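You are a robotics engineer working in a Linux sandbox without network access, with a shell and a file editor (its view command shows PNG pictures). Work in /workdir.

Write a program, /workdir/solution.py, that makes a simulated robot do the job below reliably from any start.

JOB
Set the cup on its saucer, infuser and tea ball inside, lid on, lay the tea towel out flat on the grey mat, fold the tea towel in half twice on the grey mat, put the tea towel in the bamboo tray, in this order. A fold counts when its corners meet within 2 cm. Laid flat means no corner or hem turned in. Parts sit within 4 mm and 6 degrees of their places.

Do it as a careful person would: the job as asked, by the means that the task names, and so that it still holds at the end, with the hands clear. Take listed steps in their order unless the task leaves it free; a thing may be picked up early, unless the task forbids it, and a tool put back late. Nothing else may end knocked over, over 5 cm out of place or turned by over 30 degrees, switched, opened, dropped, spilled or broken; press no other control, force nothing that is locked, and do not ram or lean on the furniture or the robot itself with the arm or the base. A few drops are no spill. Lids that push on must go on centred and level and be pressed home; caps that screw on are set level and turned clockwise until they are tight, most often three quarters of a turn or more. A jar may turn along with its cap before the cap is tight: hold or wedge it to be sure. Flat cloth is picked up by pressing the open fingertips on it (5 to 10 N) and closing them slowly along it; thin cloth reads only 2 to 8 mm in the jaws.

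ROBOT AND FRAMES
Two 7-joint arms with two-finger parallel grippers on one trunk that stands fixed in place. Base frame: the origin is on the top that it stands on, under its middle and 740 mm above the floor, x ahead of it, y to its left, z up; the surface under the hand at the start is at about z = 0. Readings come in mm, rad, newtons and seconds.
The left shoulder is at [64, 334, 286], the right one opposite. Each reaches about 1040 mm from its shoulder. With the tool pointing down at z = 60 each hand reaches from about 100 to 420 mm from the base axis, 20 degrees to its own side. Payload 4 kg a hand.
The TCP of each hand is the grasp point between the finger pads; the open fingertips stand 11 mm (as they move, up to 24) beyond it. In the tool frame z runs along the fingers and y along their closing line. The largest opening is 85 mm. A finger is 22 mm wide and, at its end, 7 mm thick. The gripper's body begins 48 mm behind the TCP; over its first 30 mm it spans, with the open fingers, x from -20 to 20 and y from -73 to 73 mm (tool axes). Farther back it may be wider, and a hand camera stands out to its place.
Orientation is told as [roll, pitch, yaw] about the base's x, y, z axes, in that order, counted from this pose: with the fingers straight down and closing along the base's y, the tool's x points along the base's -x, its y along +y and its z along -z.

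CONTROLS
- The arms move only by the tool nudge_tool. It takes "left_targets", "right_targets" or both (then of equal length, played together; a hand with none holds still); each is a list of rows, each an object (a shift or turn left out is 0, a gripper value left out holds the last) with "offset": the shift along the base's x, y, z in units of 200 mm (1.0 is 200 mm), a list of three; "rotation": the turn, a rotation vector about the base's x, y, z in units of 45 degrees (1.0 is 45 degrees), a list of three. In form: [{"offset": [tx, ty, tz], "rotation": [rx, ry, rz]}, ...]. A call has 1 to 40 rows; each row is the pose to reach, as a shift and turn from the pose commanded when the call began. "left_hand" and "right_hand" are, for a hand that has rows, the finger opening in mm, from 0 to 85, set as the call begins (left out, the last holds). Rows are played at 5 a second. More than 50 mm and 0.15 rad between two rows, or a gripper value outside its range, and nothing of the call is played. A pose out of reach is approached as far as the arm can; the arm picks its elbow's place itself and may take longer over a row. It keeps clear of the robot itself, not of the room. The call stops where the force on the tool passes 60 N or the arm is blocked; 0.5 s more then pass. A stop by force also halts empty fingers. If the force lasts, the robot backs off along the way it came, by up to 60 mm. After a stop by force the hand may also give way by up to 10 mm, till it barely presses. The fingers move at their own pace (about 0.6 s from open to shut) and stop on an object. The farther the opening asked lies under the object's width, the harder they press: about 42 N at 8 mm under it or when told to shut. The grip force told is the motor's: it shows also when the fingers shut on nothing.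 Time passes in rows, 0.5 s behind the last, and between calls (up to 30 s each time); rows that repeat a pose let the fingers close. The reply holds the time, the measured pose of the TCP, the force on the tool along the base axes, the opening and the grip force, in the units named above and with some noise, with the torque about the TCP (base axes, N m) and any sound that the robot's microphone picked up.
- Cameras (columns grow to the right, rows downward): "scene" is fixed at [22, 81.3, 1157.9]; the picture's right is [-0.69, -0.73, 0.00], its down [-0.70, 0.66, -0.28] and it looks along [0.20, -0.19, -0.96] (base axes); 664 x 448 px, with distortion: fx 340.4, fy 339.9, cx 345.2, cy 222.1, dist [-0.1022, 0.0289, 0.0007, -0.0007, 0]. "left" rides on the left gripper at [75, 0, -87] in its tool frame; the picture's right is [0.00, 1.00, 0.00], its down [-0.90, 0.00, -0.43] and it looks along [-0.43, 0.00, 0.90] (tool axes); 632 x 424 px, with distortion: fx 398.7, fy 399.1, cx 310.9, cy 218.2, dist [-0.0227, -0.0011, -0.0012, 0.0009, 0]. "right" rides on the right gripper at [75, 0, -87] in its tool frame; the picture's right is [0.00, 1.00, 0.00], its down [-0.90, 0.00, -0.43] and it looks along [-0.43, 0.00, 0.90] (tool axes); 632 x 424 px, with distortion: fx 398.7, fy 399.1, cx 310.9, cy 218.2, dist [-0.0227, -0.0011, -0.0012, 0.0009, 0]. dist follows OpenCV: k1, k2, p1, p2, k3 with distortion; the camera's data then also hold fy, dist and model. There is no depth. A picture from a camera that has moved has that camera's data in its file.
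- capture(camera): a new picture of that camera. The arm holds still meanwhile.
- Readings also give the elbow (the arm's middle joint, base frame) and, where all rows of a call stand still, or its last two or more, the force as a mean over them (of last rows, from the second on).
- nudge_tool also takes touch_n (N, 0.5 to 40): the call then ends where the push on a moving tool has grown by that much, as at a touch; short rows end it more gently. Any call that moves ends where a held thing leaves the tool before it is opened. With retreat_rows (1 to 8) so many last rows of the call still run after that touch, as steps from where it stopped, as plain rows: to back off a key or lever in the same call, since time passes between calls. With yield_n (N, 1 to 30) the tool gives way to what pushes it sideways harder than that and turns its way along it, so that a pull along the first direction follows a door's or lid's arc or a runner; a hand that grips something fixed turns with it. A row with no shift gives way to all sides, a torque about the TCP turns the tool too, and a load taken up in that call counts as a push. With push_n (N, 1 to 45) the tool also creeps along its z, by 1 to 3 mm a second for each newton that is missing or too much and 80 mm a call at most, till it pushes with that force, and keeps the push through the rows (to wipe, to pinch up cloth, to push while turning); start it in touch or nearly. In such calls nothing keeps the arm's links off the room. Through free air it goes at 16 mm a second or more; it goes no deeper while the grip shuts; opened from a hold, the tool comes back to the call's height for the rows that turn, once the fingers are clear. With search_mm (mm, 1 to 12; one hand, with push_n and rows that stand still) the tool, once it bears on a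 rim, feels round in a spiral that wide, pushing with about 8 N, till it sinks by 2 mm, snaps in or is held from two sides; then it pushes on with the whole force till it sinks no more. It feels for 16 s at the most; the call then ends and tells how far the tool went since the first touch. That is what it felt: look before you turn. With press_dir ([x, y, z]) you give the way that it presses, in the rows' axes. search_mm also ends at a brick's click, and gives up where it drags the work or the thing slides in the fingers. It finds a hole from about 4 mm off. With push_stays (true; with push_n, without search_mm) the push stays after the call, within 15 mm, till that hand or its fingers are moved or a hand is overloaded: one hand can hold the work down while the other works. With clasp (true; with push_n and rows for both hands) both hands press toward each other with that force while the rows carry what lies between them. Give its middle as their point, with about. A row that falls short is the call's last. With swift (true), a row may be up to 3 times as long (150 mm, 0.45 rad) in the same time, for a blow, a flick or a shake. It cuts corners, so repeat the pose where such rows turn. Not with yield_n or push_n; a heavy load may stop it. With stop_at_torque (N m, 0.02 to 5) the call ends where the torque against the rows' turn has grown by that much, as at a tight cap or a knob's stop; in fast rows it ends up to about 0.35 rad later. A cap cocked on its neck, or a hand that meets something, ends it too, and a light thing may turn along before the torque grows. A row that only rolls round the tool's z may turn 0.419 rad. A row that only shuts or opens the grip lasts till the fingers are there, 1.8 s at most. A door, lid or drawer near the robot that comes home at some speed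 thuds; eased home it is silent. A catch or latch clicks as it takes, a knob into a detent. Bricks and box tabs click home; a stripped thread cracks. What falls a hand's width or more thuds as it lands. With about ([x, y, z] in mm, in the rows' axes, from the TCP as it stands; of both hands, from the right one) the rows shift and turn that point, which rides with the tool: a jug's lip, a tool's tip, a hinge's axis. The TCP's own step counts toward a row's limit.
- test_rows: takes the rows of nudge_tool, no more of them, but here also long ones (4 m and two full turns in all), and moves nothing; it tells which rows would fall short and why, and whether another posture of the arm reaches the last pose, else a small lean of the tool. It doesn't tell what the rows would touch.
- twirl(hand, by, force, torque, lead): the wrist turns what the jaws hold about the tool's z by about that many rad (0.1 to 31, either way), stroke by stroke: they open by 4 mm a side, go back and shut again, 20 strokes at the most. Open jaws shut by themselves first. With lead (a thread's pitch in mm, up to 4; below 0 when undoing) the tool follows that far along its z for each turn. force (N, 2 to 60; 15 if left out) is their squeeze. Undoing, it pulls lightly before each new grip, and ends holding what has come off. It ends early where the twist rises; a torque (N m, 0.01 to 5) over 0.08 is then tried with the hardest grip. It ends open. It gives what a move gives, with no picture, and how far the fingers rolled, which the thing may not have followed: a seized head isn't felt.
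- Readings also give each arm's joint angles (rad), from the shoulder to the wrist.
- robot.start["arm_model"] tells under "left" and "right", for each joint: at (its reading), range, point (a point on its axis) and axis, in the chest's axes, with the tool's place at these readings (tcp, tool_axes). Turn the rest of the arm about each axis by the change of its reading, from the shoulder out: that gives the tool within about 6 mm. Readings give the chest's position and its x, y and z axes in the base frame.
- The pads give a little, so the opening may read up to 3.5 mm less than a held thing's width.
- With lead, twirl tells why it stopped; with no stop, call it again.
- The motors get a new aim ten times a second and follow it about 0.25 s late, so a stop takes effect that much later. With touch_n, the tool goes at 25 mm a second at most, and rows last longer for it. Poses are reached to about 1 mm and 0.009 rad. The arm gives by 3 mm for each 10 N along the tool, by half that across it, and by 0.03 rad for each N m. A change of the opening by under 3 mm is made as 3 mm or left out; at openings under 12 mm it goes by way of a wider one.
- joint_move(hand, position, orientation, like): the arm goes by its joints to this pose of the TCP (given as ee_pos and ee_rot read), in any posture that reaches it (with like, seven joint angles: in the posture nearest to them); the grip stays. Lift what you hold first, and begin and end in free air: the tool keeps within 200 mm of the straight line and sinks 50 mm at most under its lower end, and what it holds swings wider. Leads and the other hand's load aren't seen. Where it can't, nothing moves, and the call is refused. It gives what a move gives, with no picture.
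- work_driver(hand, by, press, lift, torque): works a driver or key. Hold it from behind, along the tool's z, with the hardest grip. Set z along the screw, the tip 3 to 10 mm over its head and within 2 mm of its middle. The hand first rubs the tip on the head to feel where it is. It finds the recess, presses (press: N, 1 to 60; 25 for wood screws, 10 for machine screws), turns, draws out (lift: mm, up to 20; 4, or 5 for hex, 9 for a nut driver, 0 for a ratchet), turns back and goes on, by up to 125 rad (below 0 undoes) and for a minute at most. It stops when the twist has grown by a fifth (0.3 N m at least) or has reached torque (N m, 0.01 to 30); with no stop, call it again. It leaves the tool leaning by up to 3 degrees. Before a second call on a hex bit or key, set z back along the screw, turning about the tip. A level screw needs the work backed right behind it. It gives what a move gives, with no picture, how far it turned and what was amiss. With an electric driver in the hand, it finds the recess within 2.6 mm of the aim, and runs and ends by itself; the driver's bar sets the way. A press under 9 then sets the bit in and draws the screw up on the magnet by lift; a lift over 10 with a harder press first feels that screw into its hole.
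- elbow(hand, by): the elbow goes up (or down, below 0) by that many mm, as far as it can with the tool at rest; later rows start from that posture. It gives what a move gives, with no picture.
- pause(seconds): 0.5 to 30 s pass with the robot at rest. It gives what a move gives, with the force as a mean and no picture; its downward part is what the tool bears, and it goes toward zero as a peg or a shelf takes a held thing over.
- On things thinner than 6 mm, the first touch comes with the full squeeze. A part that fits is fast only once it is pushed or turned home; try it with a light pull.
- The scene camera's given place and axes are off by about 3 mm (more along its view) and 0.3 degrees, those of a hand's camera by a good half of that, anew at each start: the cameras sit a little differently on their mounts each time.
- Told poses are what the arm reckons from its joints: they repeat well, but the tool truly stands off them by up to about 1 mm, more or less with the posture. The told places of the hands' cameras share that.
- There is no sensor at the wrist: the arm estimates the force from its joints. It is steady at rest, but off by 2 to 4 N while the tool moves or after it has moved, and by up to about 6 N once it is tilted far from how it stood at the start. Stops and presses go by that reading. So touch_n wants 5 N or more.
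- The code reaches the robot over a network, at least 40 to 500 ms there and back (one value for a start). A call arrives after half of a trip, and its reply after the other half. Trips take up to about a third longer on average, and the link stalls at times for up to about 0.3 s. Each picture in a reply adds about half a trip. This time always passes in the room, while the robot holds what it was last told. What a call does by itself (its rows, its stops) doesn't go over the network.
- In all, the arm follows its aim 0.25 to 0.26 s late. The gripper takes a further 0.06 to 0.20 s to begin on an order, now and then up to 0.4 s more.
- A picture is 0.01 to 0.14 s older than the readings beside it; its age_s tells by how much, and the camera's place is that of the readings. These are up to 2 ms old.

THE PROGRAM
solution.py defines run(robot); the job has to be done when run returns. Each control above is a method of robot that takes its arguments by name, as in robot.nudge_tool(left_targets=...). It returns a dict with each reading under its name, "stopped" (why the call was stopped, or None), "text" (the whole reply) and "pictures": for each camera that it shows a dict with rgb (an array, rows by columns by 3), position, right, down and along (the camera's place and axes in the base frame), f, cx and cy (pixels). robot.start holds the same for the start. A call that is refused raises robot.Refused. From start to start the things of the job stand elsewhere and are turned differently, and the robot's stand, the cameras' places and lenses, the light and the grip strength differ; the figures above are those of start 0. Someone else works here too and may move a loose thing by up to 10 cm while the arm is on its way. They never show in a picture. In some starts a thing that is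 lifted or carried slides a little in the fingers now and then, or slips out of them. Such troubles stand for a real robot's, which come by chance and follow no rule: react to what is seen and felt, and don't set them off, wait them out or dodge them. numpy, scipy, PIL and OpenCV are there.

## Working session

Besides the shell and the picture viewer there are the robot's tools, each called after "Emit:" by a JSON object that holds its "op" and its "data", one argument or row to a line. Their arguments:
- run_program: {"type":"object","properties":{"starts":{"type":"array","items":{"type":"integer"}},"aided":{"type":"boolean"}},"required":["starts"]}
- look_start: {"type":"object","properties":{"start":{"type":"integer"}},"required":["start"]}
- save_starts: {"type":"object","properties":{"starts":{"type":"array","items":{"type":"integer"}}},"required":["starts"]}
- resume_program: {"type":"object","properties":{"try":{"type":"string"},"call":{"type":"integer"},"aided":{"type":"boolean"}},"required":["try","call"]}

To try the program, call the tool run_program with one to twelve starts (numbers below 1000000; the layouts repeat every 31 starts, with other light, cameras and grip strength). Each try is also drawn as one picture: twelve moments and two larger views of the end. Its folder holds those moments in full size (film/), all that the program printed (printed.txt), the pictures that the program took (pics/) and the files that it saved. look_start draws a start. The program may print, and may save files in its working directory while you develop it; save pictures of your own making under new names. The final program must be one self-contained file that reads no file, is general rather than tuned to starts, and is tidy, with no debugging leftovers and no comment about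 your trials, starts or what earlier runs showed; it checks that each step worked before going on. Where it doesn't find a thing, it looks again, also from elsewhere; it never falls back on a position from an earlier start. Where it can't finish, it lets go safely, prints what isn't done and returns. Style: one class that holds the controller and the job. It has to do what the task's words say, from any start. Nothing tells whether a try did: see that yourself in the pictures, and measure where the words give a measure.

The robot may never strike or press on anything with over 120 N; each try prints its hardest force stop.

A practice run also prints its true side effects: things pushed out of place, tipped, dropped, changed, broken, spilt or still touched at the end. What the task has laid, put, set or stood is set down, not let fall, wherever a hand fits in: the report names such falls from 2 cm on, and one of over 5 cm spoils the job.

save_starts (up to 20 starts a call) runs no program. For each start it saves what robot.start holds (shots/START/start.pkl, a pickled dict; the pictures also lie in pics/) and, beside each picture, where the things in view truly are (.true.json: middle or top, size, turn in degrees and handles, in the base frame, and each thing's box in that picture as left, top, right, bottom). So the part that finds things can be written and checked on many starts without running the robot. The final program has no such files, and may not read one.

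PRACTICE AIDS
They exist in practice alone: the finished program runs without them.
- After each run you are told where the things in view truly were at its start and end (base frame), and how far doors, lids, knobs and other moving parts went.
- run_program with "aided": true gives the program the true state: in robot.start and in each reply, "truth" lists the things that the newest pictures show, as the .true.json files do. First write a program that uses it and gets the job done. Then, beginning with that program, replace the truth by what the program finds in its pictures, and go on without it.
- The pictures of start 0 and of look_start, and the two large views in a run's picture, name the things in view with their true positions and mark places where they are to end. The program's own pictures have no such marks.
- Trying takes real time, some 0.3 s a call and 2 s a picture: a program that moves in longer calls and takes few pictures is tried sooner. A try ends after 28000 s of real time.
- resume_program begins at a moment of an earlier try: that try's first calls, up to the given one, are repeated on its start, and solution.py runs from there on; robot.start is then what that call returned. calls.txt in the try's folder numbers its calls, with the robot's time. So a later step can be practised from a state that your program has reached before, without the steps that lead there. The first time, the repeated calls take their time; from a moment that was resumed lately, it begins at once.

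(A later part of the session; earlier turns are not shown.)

View /workdir/dev/o.png

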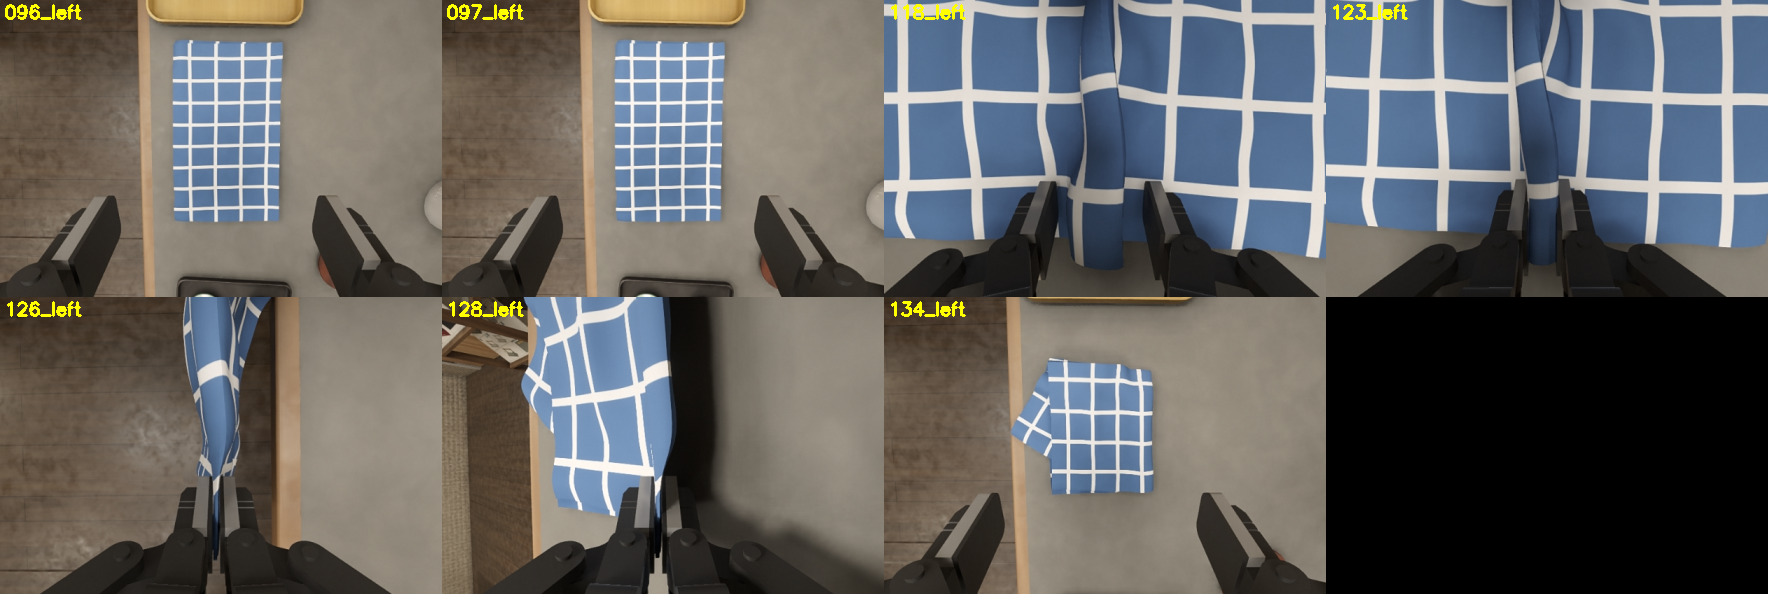

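```bash
cd /workdir/dev; ls; wc -l p_*.py harness.py; cat p_cloth.py
```

```text
a.png
b.png
brief.py
brief.sh
cam.py
counter
curl.py
e.py
e1.py
e2.py
e3.py
e4.py
e5.py
e6.py
e7.py
ed.py
fake.py
fk.py
flat.py
flatrows.pkl
harness.py
ik.py
last.sh
lastpics.py
lib0.py
lib1.py
lib2.py
mk.sh
mp.py
o.png
o1.png
old
p_cloth.py
p_clothvis.py
p_geom.py
p_head.py
p_see.py
p_tea.py
pics.py
s0.png
s12.png
s24.png
sheet.py
show4.py
show6.py
show7.py
site_truth.py
stage.py
t1.py
t_bias.py
t_bias2.py
t_corner.py
t_cov.py
t_flat.py
t_hems.py
t_near.py
t_near2.py
t_off.py
t_off2.py
t_prof.py
t_px.py
t_ring.py
t_sign.py
t_tips.py
tips.npy
truths.pkl
vis.py
vs.py
vs2.py
vv.py
x1.py
x2.py
x3.py
x4.py
x5.py
x6.py
x7.py
x8.py
x9.py
xa.py
xb.py
xc.py
xd.py
xe.py
xf.py
xg.py
xh.py
xi.py
xlib.py
xlib2.py
xt.py
xw.py
xx.py
y1.py
y2.py
y3.py
z1.py
  497 p_cloth.py
   96 p_clothvis.py
  328 p_geom.py
   85 p_head.py
  140 p_see.py
  157 p_tea.py
  105 harness.py
 1408 total

    # ------------------------------------------------------- looking at the towel

    def site_point(self, across, along, height=0.0):
        """A point given from the middle of the towel's site; across leads from the left hand to the right."""
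        return self.site + across * self.across + along * self.along + height * UP

    def look_at_towel(self, hand, point, yaw, distance, height=2.0):
        return self.see_towel(self.look(hand, point, yaw, distance, -20 if hand == "left" else -12), point, height)

    def survey_towel(self, point, distance=570, height=2.0):
        """Look at the towel where it should lie, and search for it if it does not show there whole."""
        towel = self.look_at_towel("left", point, self.azimuth(self.across) + 180, distance, height)
        return towel if towel and towel["whole"] else self.search_towel(height)

    def search_towel(self, height=2.0):
        """Look for the towel with the right hand, wherever the overhead camera or the last look suggests."""
        self.move({hand: self.retire(hand) for hand in HANDS})
        around = self.site_point(250, -120)
        towel = self.see_towel(self.capture("scene"), around)
        for yaw in (180, 135, 225):
            around = towel["centre"] if towel else around
            towel = self.look_at_towel("right", around, yaw, 530, height) or towel
            if towel and towel["whole"]:
                break
        if not towel:
            raise Trouble("the towel is not to be seen")
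        return towel

    # --------------------------------------------------------- pinching the towel

    def table_pose(self, hand, point, yaw, pitch):
        """The pose that sets both fingertips on the table about the point."""
        return self.make_pose(hand, point * [1, 1, 0] + 11 * np.sin(np.radians(abs(pitch))) * UP, yaw, pitch)

    def pinch_poses(self, hand, point, closing, opening=PINCH):
        """The table poses that close along that line, in reach and clear of all else."""
        poses = []
        for side in (90, -90):
            for pitch in sorted(range(-36, 37, 3), key=abs):
                pose = self.table_pose(hand, point, self.azimuth(closing) + side, pitch)
                if (25 < self.twist(hand, pose) < 335 and self.in_reach(hand, pose)
                        and self.clearance(pose, opening, self.obstacles()) > 1):
                    poses.append(pose)
                    break
        return poses

    def tip_pinches(self, hand, tip, hem=None):
        """Ways to pinch a tip, as (cost, pose); best is to close square to a hem that leaves it in that direction."""
        middle = self.unit(tip["sides"][0] + tip["sides"][1])
        grips = [(40, tip["point"] + 22 * middle, middle), (90, tip["point"] + 20 * middle, np.cross(UP, middle))]
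        if tip["score"] > SURE or hem is not None and tip["sides"][0] @ tip["sides"][1] < 0.3:
            for edge in tip["sides"]:
                inward = self.unit(middle - (middle @ edge) * edge)
                grips += [(deeper + (0 if hem is None or edge @ hem > 0.7 else 70),
                           tip["point"] + (14 + deeper) * edge + 16 * inward, inward) for deeper in (0, 12)]
        return [(cost + 3 * abs(pose[4]), pose)
                for cost, point, closing in grips for pose in self.pinch_poses(hand, point, closing)]

    def strain(self, hand, yaw, points):
        """A cost for how near the wrist comes to its stops at those points, and the hand to other things at the last."""
        worst = max(abs(yaw - self.bearing(hand, point) - 180) for point in points)
        room = self.clearance(np.r_[points[-1], yaw, 0, 0], PINCH, self.obstacles())
        return 0.3 * worst + 3 * max(0, worst - 140) + 2 * max(0, -room)

    def approach(self, poses, opening):
        """Bring the opened hands over those poses; any other free hand makes way."""
        for hand in set(HANDS) - set(poses) - self.holding:
            if self.gap(self.pose(hand), self.rest_pose(hand)) > 20:
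                self.go({hand: self.retire(hand)})
        self.go({hand: self.shifted(pose, 150 * UP) for hand, pose in poses.items()}, opening=opening)
        for hand in poses:
            self.straighten(hand)
        self.go({hand: self.shifted(pose, 12 * UP) for hand, pose in poses.items()})

    def pinch(self, poses, opening=PINCH):
        """Press the open fingertips on the cloth and shut them."""
        self.approach(poses, opening)
        for hand, pose in poses.items():
            self.holding.add(hand)
            self.move({hand: self.shifted(pose, -10 * UP)}, step=5, rigid=True, touch_n=6)
            self.grip([hand], 0, hold=1, push_n=8)
            self.check_hold()

    def press(self, poses):
        """Set the fingertips on the cloth, one hand after the other."""
        for hand, pose in poses.items():
            self.holding.add(hand)
            self.move({hand: self.shifted(pose, -25 * UP)}, step=5, rigid=True, touch_n=5)

    def gather(self, poses, shift):
        """Take all layers of the folded towel, in a ridge that the wide-open fingers raise as they shut.

        A small pinch first creases the top layer: a round ridge would prop the jaws apart. The ridge is then
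        gathered from a place that is shifted by so much.
        """
        self.approach(poses, 34)
        self.press(poses)
        for opening in (0, 16, 34):
            self.grip(poses, opening, push_n=6)
        self.move({hand: self.shifted(self.pose(hand), 12 * UP) for hand in poses}, rigid=True)
        poses = {hand: self.shifted(pose, shift) for hand, pose in poses.items()}
        self.move({hand: self.shifted(pose, 6 * UP) for hand, pose in poses.items()}, opening=OPEN, rigid=True)
        self.press(poses)
        for opening in SLOWLY:
            self.grip(poses, opening, push_n=self.V["push"])
            if opening in (40, 0): self.probe(opening)
        self.check_hold()

    def catch_flap(self, hand, pose):
        """Shut the fingers just above the table; they take a corner that stands up there by its two faces."""
        self.approach({hand: pose}, WIDE)
        self.go({hand: self.shifted(pose, 3 * UP)}, rigid=True)
        self.grip([hand], 0, hold=1)
        if self.width(hand) > 0.7:
            self.holding.add(hand)

    def check_hold(self):
        if not all(0.7 < self.width(hand) < 25 for hand in self.holding):
            raise Trouble("the towel is not in the fingers")

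    def carry(self, paths, **options):
        """A move with the towel in the fingers."""
        self.go(paths, **options)
        self.check_hold()

    def let_go(self, hands, opening=PINCH):
        self.grip(hands, opening)
        self.holding -= set(hands)
        self.move({hand: self.shifted(self.pose(hand), -60 * self.fingers(self.pose(hand))) for hand in hands})

    def put_down_towel(self):
        """Lower whatever still hangs in the fingers onto the site and let go."""
        for hand in sorted(self.holding, key=self.width):
            pose = self.pose(hand)
            if self.holding == {hand} and self.width(hand) > 0.7 and pose[2] > 30:
                side = -1 if hand == "left" else 1
                course = self.site_point(60 * side, 120, max(pose[2], 130)), self.site_point(90 * side, -60, 12)
                if self.move({hand: [np.r_[point, pose[3], 0, 0] for point in course]}) == "fell short":
                    self.straighten(hand)
                    self.move({hand: np.r_[course[1], pose[3], 0, 0]})
            self.let_go([hand])
            self.move({hand: self.retire(hand)})

    # -------------------------------------------------------- spreading the towel

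    def pair_path(self, stations):
        """Waypoints for both hands from pairs of points; each hand turns with the line between the two."""
        poses = {hand: self.pose(hand) for hand in HANDS}
        start = self.azimuth(poses["right"] - poses["left"])
        paths = {hand: [] for hand in HANDS}
        for points in stations:
            turn = self.wrapped(self.azimuth(points[1] - points[0]) - start)
            for hand, point in zip(HANDS, points):
                pose = self.eased(hand, np.r_[point, poses[hand][3] + turn, 0.0, 0.0])
                paths[hand].append(self.cleared(hand, pose, PINCH))
        return paths

    @staticmethod
    def station(middle, direction, width):
        return middle - width / 2 * direction, middle + width / 2 * direction

    def pair_station(self):
        left, right = self.pose("left")[:3], self.pose("right")[:3]
        return (left + right) / 2, self.unit((right - left) * [1, 1, 0]), self.gap(left, right)

    def carry_pair(self, middle, direction):
        """Lift what both hands hold and bring it to hang there."""
        start, first, width = self.pair_station()
        turn = self.wrapped(self.azimuth(direction) - self.azimuth(first))
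        start[2] = max(start[2], 200)
        self.carry(self.pair_path([
            self.station(start + (middle - start) * share, self.heading(self.azimuth(first) + turn * share), width - 6)
            for share in np.linspace(0, 1, 2 + int(abs(turn) / 30))]))

    def pull_taut(self):
        """Move the hands apart until the cloth between them pulls; returns their distance."""
        middle, direction, _ = self.pair_station()
        self.move(self.pair_path([self.station(middle, direction, np.hypot(LONG, SHORT))]), step=4.5, touch_n=5)
        self.check_hold()
        return self.pair_station()[2]

    def hem_course(self):
        """The places that the middle of a held short hem passes as the towel is laid.

        The towel is drawn over the table's edge first, so that its far hem trails.
        """
        return [self.site_point(0, along, height)
                for along, height in ((150, 380), (270, 365), (270, 325), (150, 290), (-102, 35), (-140, 20))]

    def hem_stations(self, hand):
        """The points that this hand passes as it lays the towel by a short hem."""
        return [self.station(place, self.across, SHORT - 30)[HANDS.index(hand)] for place in self.hem_course()]

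    def lay_by_hem(self, width):
        """Draw the towel, hanging by a short hem, down onto its site; the opened fingers sweep that hem outward."""
        self.go(self.pair_path([self.station(place, self.across, width - 10) for place in self.hem_course()[1:]]), step=38)
        self.grip(HANDS, PINCH)
        self.holding.clear()
        self.move({hand: [self.shifted(self.pose(hand), -ahead * self.along - 10 * UP) for ahead in (10, 52)]
                   for hand in HANDS}, step=18)

    def lay_for_next_corner(self, width):
        """Draw the towel, hanging by a diagonal or a long hem, down so that a free corner trails onto the site."""
        if width > LONG:
            turn, course = 0, ((-165, 240, 290, 10), (-160, 170, 215, 10), (-135, -20, 100, 15), (-115, -130, 8, 45))
        else:
            turn, course = -35, ((125, 213, 330, 10), (50, 105, 235, 10), (-89, -93, 35, 10), (-115, -130, 8, 10))
        direction = self.heading(self.azimuth(self.across) + turn)
        self.carry(self.pair_path([(self.site_point(*left), self.site_point(*left) + (width - slack) * direction)
                                   for *left, slack in course]))

    def stretch_and_lay(self):
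        """Stretch what both hands hold and lay the towel by it, once it is a short hem.

        Until then the right hand moves on from corner to corner, while the left one keeps its hold.
        """
        for _ in range(4):
            self.carry_pair(self.hem_course()[0], self.across)
            width = self.pull_taut()
            if width < SHORT:
                return self.lay_by_hem(width)
            self.lay_for_next_corner(width)
            self.let_go(["right"])
            self.pinch({"right": self.second_corner("right")})
        raise Trouble("no short hem comes to hand")

    def hems(self, towel):
        """The stretches of the outline that may be free short hems, as (doubt, first tip, second tip)."""
        found = []
        for first, second in permutations(towel["tips"], 2):
            reach = second["point"] - first["point"]
            shortfall = SHORT - np.linalg.norm(reach)
            outline = np.roll(towel["outline"], -first["index"], 0)
            stretch = outline[:(second["index"] - first["index"]) % len(outline) + 1] - first["point"]
            bow = np.abs(self.cross(stretch, self.unit(reach))).max()
            doubt = np.logaddexp(0, [-first["odds"], -second["odds"]]).sum() + max(shortfall, bow) / 60
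            if -12 < shortfall < 90 and bow < 45 and doubt < 4 * towel["area"] / (LONG * SHORT) - 0.8:
                found.append((doubt, first, second))
        return found

    def best_hem_hold(self, towel):
        """The best poses in which to take a free short hem, rather the far one, with both hands, or None."""
        choices = []
        for doubt, *tips in self.hems(towel):
            for order in (tips, tips[::-1]):
                line = self.unit(order[1]["point"] - order[0]["point"])
                turn = self.wrapped(self.azimuth(self.across) - self.azimuth(line))
                if not -55 < turn < 110:
                    continue
                options = [[(cost + self.strain(hand, pose[3] + turn, self.hem_stations(hand)), pose)
                            for cost, pose in self.tip_pinches(hand, order[k], (1 - 2 * k) * line)]
                           for k, hand in enumerate(HANDS)]
                farness = (order[0]["point"] + order[1]["point"] - 2 * towel["centre"]) @ self.along
                choices += [(300 * doubt - farness / 4 + a + b, {"left": left, "right": right})
                            for a, left in options[0] for b, right in options[1]
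                            if self.between_hands((left, right), PINCH) > 40]
        return min(choices, key=lambda choice: choice[0])[1] if choices else None

    def take_open_hem(self, towel, side):
        """Take the far (side 1) or near (side -1) hem of a towel that lies almost open.

        A corner that is turned in is caught by its flap if that lies on top.
        """
        _, across, along, _ = self.frame(towel)
        turn, poses = self.wrapped(self.azimuth(self.across) - self.azimuth(across)), {}

        def easiest(hand, choices):
            return min(choices, key=lambda pose: self.strain(hand, pose[3] + turn, self.hem_stations(hand)) + 3 * abs(pose[4]))

        for hand, corner, edge in zip(HANDS, self.corners(towel)[[3, 2] if side > 0 else [0, 1]], (across, -across)):
            cut, diagonal = self.gap(corner, towel["outline"]).min(), self.unit(edge - side * along)
            choices = self.pinch_poses(hand, corner + cut * diagonal, diagonal, WIDE)
            if cut > FLAT and choices:
                self.catch_flap(hand, easiest(hand, choices))
            if hand not in self.holding:
                point = corner + max(cut - 5, 0) * diagonal - 16 * side * along
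                choices = next(filter(None, (self.pinch_poses(hand, point + depth * edge, along) for depth in (14, 24, 36))), None)
                if not choices:
                    raise Trouble("the hem is out of reach")
                poses[hand] = easiest(hand, choices)
        if poses:
            self.pinch(poses)

    def drag_by_corner(self, towel):
        """Hang the towel from its likeliest corner in the right hand and draw it out over the mat."""
        start, end = self.site_point(-120, 130, 480), self.site_point(265, -235, 8)
        choices = []
        for tip in towel["tips"]:
            turn = self.wrapped(self.azimuth(start - end) - self.azimuth(tip["sides"][0] + tip["sides"][1]))
            merit = 150 * tip["odds"] - 2 * max(0, self.outside(self.mat, tip["point"]) + 20) + self.random.uniform(0, 80)
            for cost, pose in self.tip_pinches("right", tip):
                yaw = self.make_pose("right", (start + end) / 2, pose[3] + turn)[3]
                choices.append((cost + self.strain("right", yaw, (start, end)) - merit, pose, yaw))
        if not choices:
            raise Trouble("no part of the towel is in reach")
        _, pose, yaw = min(choices, key=lambda choice: choice[0])
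        self.pinch({"right": pose})
        above = np.r_[(pose[:2] + self.site[:2]) / 2, 440]
        self.carry({"right": [self.raised("right", 200), np.r_[above, (pose[3] + yaw) / 2, 0, 0], np.r_[start, yaw, 0, 0]]})
        self.carry({"right": np.r_[end, yaw, 0, 0]})

    def second_corner(self, hand):
        """A pinch for the free hand: best a corner a short hem away from the held one.

        The left hand, which begins, may also take the far end; the right one takes a corner that trails.
        """
        view = (self.site_point(25, -30), 180, 570) if hand == "left" else (self.site_point(70, 40), 215, 450)
        towel = self.look_at_towel(hand, *view)
        held, choices = self.pose(OTHER[hand]), []
        for tip in towel["tips"] if towel else []:
            line = (tip["point"] - held[:3]) * (1 if hand == "right" else -1)
            distance = self.gap(tip["point"], held)
            if hand == "left":
                merit = 2 * distance + 300 * (tip["score"] > 0.8 and distance < LONG)
            elif line @ self.along > 110 and distance < LONG + 15:
                merit = -2 * abs(distance - SHORT + 20)
            else:
                continue
            turn = self.azimuth(self.across) - self.azimuth(line)
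            merit += 100 * tip["odds"]
            choices += [(cost + self.strain(hand, pose[3] + turn, self.hem_stations(hand)) - merit, pose)
                        for cost, pose in self.tip_pinches(hand, tip, self.unit(held[:3] - tip["point"]))
                        if distance > 160 and self.between_hands((pose, held), PINCH) > 30]
        if not choices:
            raise Trouble("no second corner is in reach")
        return min(choices, key=lambda choice: choice[0])[1]

    def flaws(self, towel):
        """How far the outline falls short at each corner of a towel that lies almost open on its site, or None."""
        _, across, _, size = self.frame(towel)
        if np.abs(size - [SHORT, LONG]).max() > 35 or across @ self.across < 0.94 or towel["area"] < 0.9 * size.prod():
            return None
        return self.gap(self.corners(towel)[:, None], towel["outline"]).min(1)

    def lies_flat(self, towel):
        """Whether the towel lies open on its site, with no corner or hem turned in."""
        middle, across, _, _ = self.frame(towel)
        offset, outline = middle - self.site, towel["outline"]
        if (self.flaws(towel) is None or across @ self.across < 0.98 or abs(offset @ self.across) > 35
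                or offset @ self.along < -50 or self.outside(self.mat, outline).max() > 4):
            return False
        corners = self.corners(towel)
        sides = self.gap(corners, np.roll(corners, -1, 0))
        border = np.linspace(corners, np.roll(corners, -1, 0), 12, endpoint=False).reshape(-1, 1, 3)
        return (self.gap(border, outline).min(1).max() < FLAT
                and (sides - [SHORT, LONG, SHORT, LONG]).reshape(2, 2).mean(0).min() > -15)

    def spread_towel(self, towel):
        """Lay the towel out flat on its site; returns how it lies.

        It is laid again by a hem for as long as that helps, else it is shaken out from one corner. Laying
        it by the far hem turns it over, which brings a corner that was turned under to the top.
        """
        best, patience, side = 0.0, 0, -1
        for _ in range(24):
            if self.lies_flat(towel):
                return towel
            share, flaws = towel["area"] / (LONG * SHORT), self.flaws(towel)
            best, patience = (share, 4) if share > best + 0.02 else (best, patience - 1)
            try:
                if flaws is not None and patience > 0:
                    side = -1 if side > 0 and flaws[:2].max() > FLAT > flaws[2:].max() else 1
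                    self.take_open_hem(towel, side)
                else:
                    hold, side = patience > 3 and self.best_hem_hold(towel), -1
                    if not hold:
                        best = 0.0
                        self.drag_by_corner(towel)
                    self.pinch(hold or {"left": self.second_corner("left")})
                self.stretch_and_lay()
            except Trouble as trouble:
                self.note(trouble)
                patience -= 1
            self.put_down_towel()
            towel = self.survey_towel(self.site_point(0, 5))
        raise Trouble("the towel does not lie flat")

    # ---------------------------------------------------------- folding the towel

    def check_fold(self, towel, wanted):
        """The folded towel's outline has to fill a rectangle of the wanted size."""
        if not towel or not towel["whole"]:
            raise Trouble("the folded towel is not to be seen")
        size = self.frame(towel)[3]
        if np.abs(size - wanted - 4).max() > 18 or towel["area"] < 0.84 * size.prod():
            raise Trouble("the fold came out crooked")
        return towel

    def edge_middle(self, towel, outward):
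        """The middle of the towel's side that faces that way."""
        middle = self.frame(towel)[0]
        offsets = towel["outline"] - middle
        return middle + (offsets[np.abs(self.cross(offsets, outward)) < 20] @ outward).max() * outward

    def fold_once(self, towel):
        """Lift the towel by the middles of its long hems and lay the two halves down together."""
        _, across, along, _ = self.frame(towel)
        corners, poses = self.corners(towel), {}
        for hand, inward, hem in zip(HANDS, (across, -across), (corners[[0, 3]], corners[[1, 2]])):
            middle = self.between_stripes(towel, hem.mean(0), along, STRIPE_PITCH * LONG, inward)
            choices = self.pinch_poses(hand, middle + 12 * inward, along)
            if not choices:
                raise Trouble("the long hems are out of reach")
            poses[hand] = min(choices, key=lambda pose: self.heading(pose[3]) @ across)
        self.pinch(poses)
        width = self.pair_station()[2]

        def course(*places):
            return self.pair_path([self.station(self.site_point(0, *place), self.across, width) for place in places])

        self.carry(course((0, 110), (60, 200), (265, 190), (265, 165)), step=30, hold=2)
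        self.go(course((150, 137), (10, 16), (-5, 7)), step=25)
        self.let_go(HANDS, 30)
        return self.check_fold(self.survey_towel(self.site_point(0, 85), 470, 6), (SHORT, LONG / 2))

    def fold_again(self, sheet):
        """Lift the folded sheet by its middle line, give it a quarter turn and lay the two halves down together."""
        _, across, along, _ = self.frame(sheet)
        corners, poses = self.corners(sheet), {}
        for hand, side, inward, depth, pitch in zip(HANDS, (corners[2:], corners[:2]), (-along, along), (27, 20), (-24, -14)):
            middle = self.between_stripes(sheet, side.mean(0), across, STRIPE_PITCH * SHORT, inward)
            poses[hand] = self.table_pose(hand, middle + depth * inward + 2 * across, self.azimuth(-inward), pitch)
        self.gather(poses, self.V['shift'] * across)
        middle, direction, _ = self.pair_station()
        turn = self.wrapped(self.azimuth(self.across) - self.azimuth(direction))
        poses = {hand: self.pose(hand) for hand in HANDS}

        def course(*keys):
            """Both hands move as one, by keys of a place, a share of the turn and a tilt."""
            paths = {hand: [] for hand in HANDS}
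            for (place, share, tilt), hand in product(keys, HANDS):
                motion = Rotation.from_rotvec(tilt * self.across, degrees=True) * Rotation.from_euler("z", share * turn, degrees=True)
                paths[hand].append(self.describe(place + motion.apply(poses[hand][:3] - middle),
                                                 motion * Rotation.from_matrix(self.axes(poses[hand]) @ TOOL_DOWN),
                                                 poses[hand][3] + share * turn))
            return paths

        above, outside = middle + 135 * UP, self.site_point(0, 265, 140)
        self.carry(course(*[(above + share * (outside - above), share, 0) for share in np.linspace(0, 1, 7)],
                          (self.site_point(0, 265, self.V["hang"]), 1, 0)), step=25, hold=2, rigid=True)
        self.probe("hang")
        self.carry(course(*[(self.site_point(0, *place), 1, tilt)
                            for *place, tilt in ((160, 76, 10), (75, 20, 35), (50, 14, 40))]), step=20, rigid=True)
        self.probe("laid")
        self.let_go(HANDS, 22)
        return self.check_fold(self.survey_towel(self.site_point(0, 85), 400, 10), (LONG / 2, SHORT / 2))

    # --------------------------------------------------- putting the towel away

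    def lay_in_tray(self, stack):
        """Gather the folded towel near its first fold and draw it low over the tray's rim, with its hems trailing."""
        _, across, along, _ = self.frame(stack)
        self.tray = self.find_tray([self.look("right", self.tray["centre"], self.azimuth(across) - 90, 480)]) or self.tray
        way = self.heading(self.azimuth(across) + (self.tray["yaw"] - self.azimuth(across) + 45) % 90 - 45)
        pose = self.table_pose("right", self.edge_middle(stack, across) - self.V["inset"] * across, self.azimuth(across) - 90, 0)
        self.gather({"right": pose}, 0 * UP)
        course = [self.make_pose("right", self.tray["centre"] + ahead * way + height * UP, self.azimuth(way) - 90)
                  for ahead, height in ((-160, 60), (-75, 60), (-20, 38), (25, 20))]
        self.carry({"right": [self.shifted(pose, 60 * UP), *course[:2]]}, step=15)
        self.probe("rim")
        self.carry({"right": course[2:]}, step=15)
        self.probe("in")
        self.move({"right": self.shifted(course[-1], -30 * UP)}, step=4, rigid=True, touch_n=5)
        for opening in (22, 36, 48, 58, 68, 76, OPEN):
            self.move({"right": self.shifted(self.pose("right"), 1.5 * way)}, opening=opening, rigid=True, push_n=6)
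        self.probe("open")
        self.let_go(["right"], OPEN)
        stack = self.look_at_towel("right", self.tray["centre"], self.azimuth(way) - 90, 370, 14)
        if self.outside(self.tray, self.check_fold(stack, (LONG / 2, SHORT / 2))["outline"]).max() > -4:
            raise Trouble("the towel lies on the tray's rim")

    # -------------------------------------------------------------------- the job

    def put_towel_away(self):
        """Spread and fold the towel and put it in the tray; after a mishap it is spread out anew."""
        self.plan_site()
        for _ in range(5):
            towel = self.spread_towel(self.search_towel())
            try:
                return self.lay_in_tray(self.fold_again(self.fold_once(towel)))
            except Trouble as trouble:
                self.note(trouble)
                self.put_down_towel()
        raise Trouble("the towel does not come out neatly folded")

    def run(self):
        jobs = ["put the tea set together", "lay out, fold and put away the towel"]
        try:
            self.survey_table()
            self.assemble()
            jobs.pop(0)
            self.put_towel_away()
        except (Trouble, self.robot.Refused) as trouble:
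            print(f"Not done: {'; '.join(jobs)} ({trouble}).")
            self.put_down_towel()
        self.move({hand: self.retire(hand) for hand in HANDS})
```

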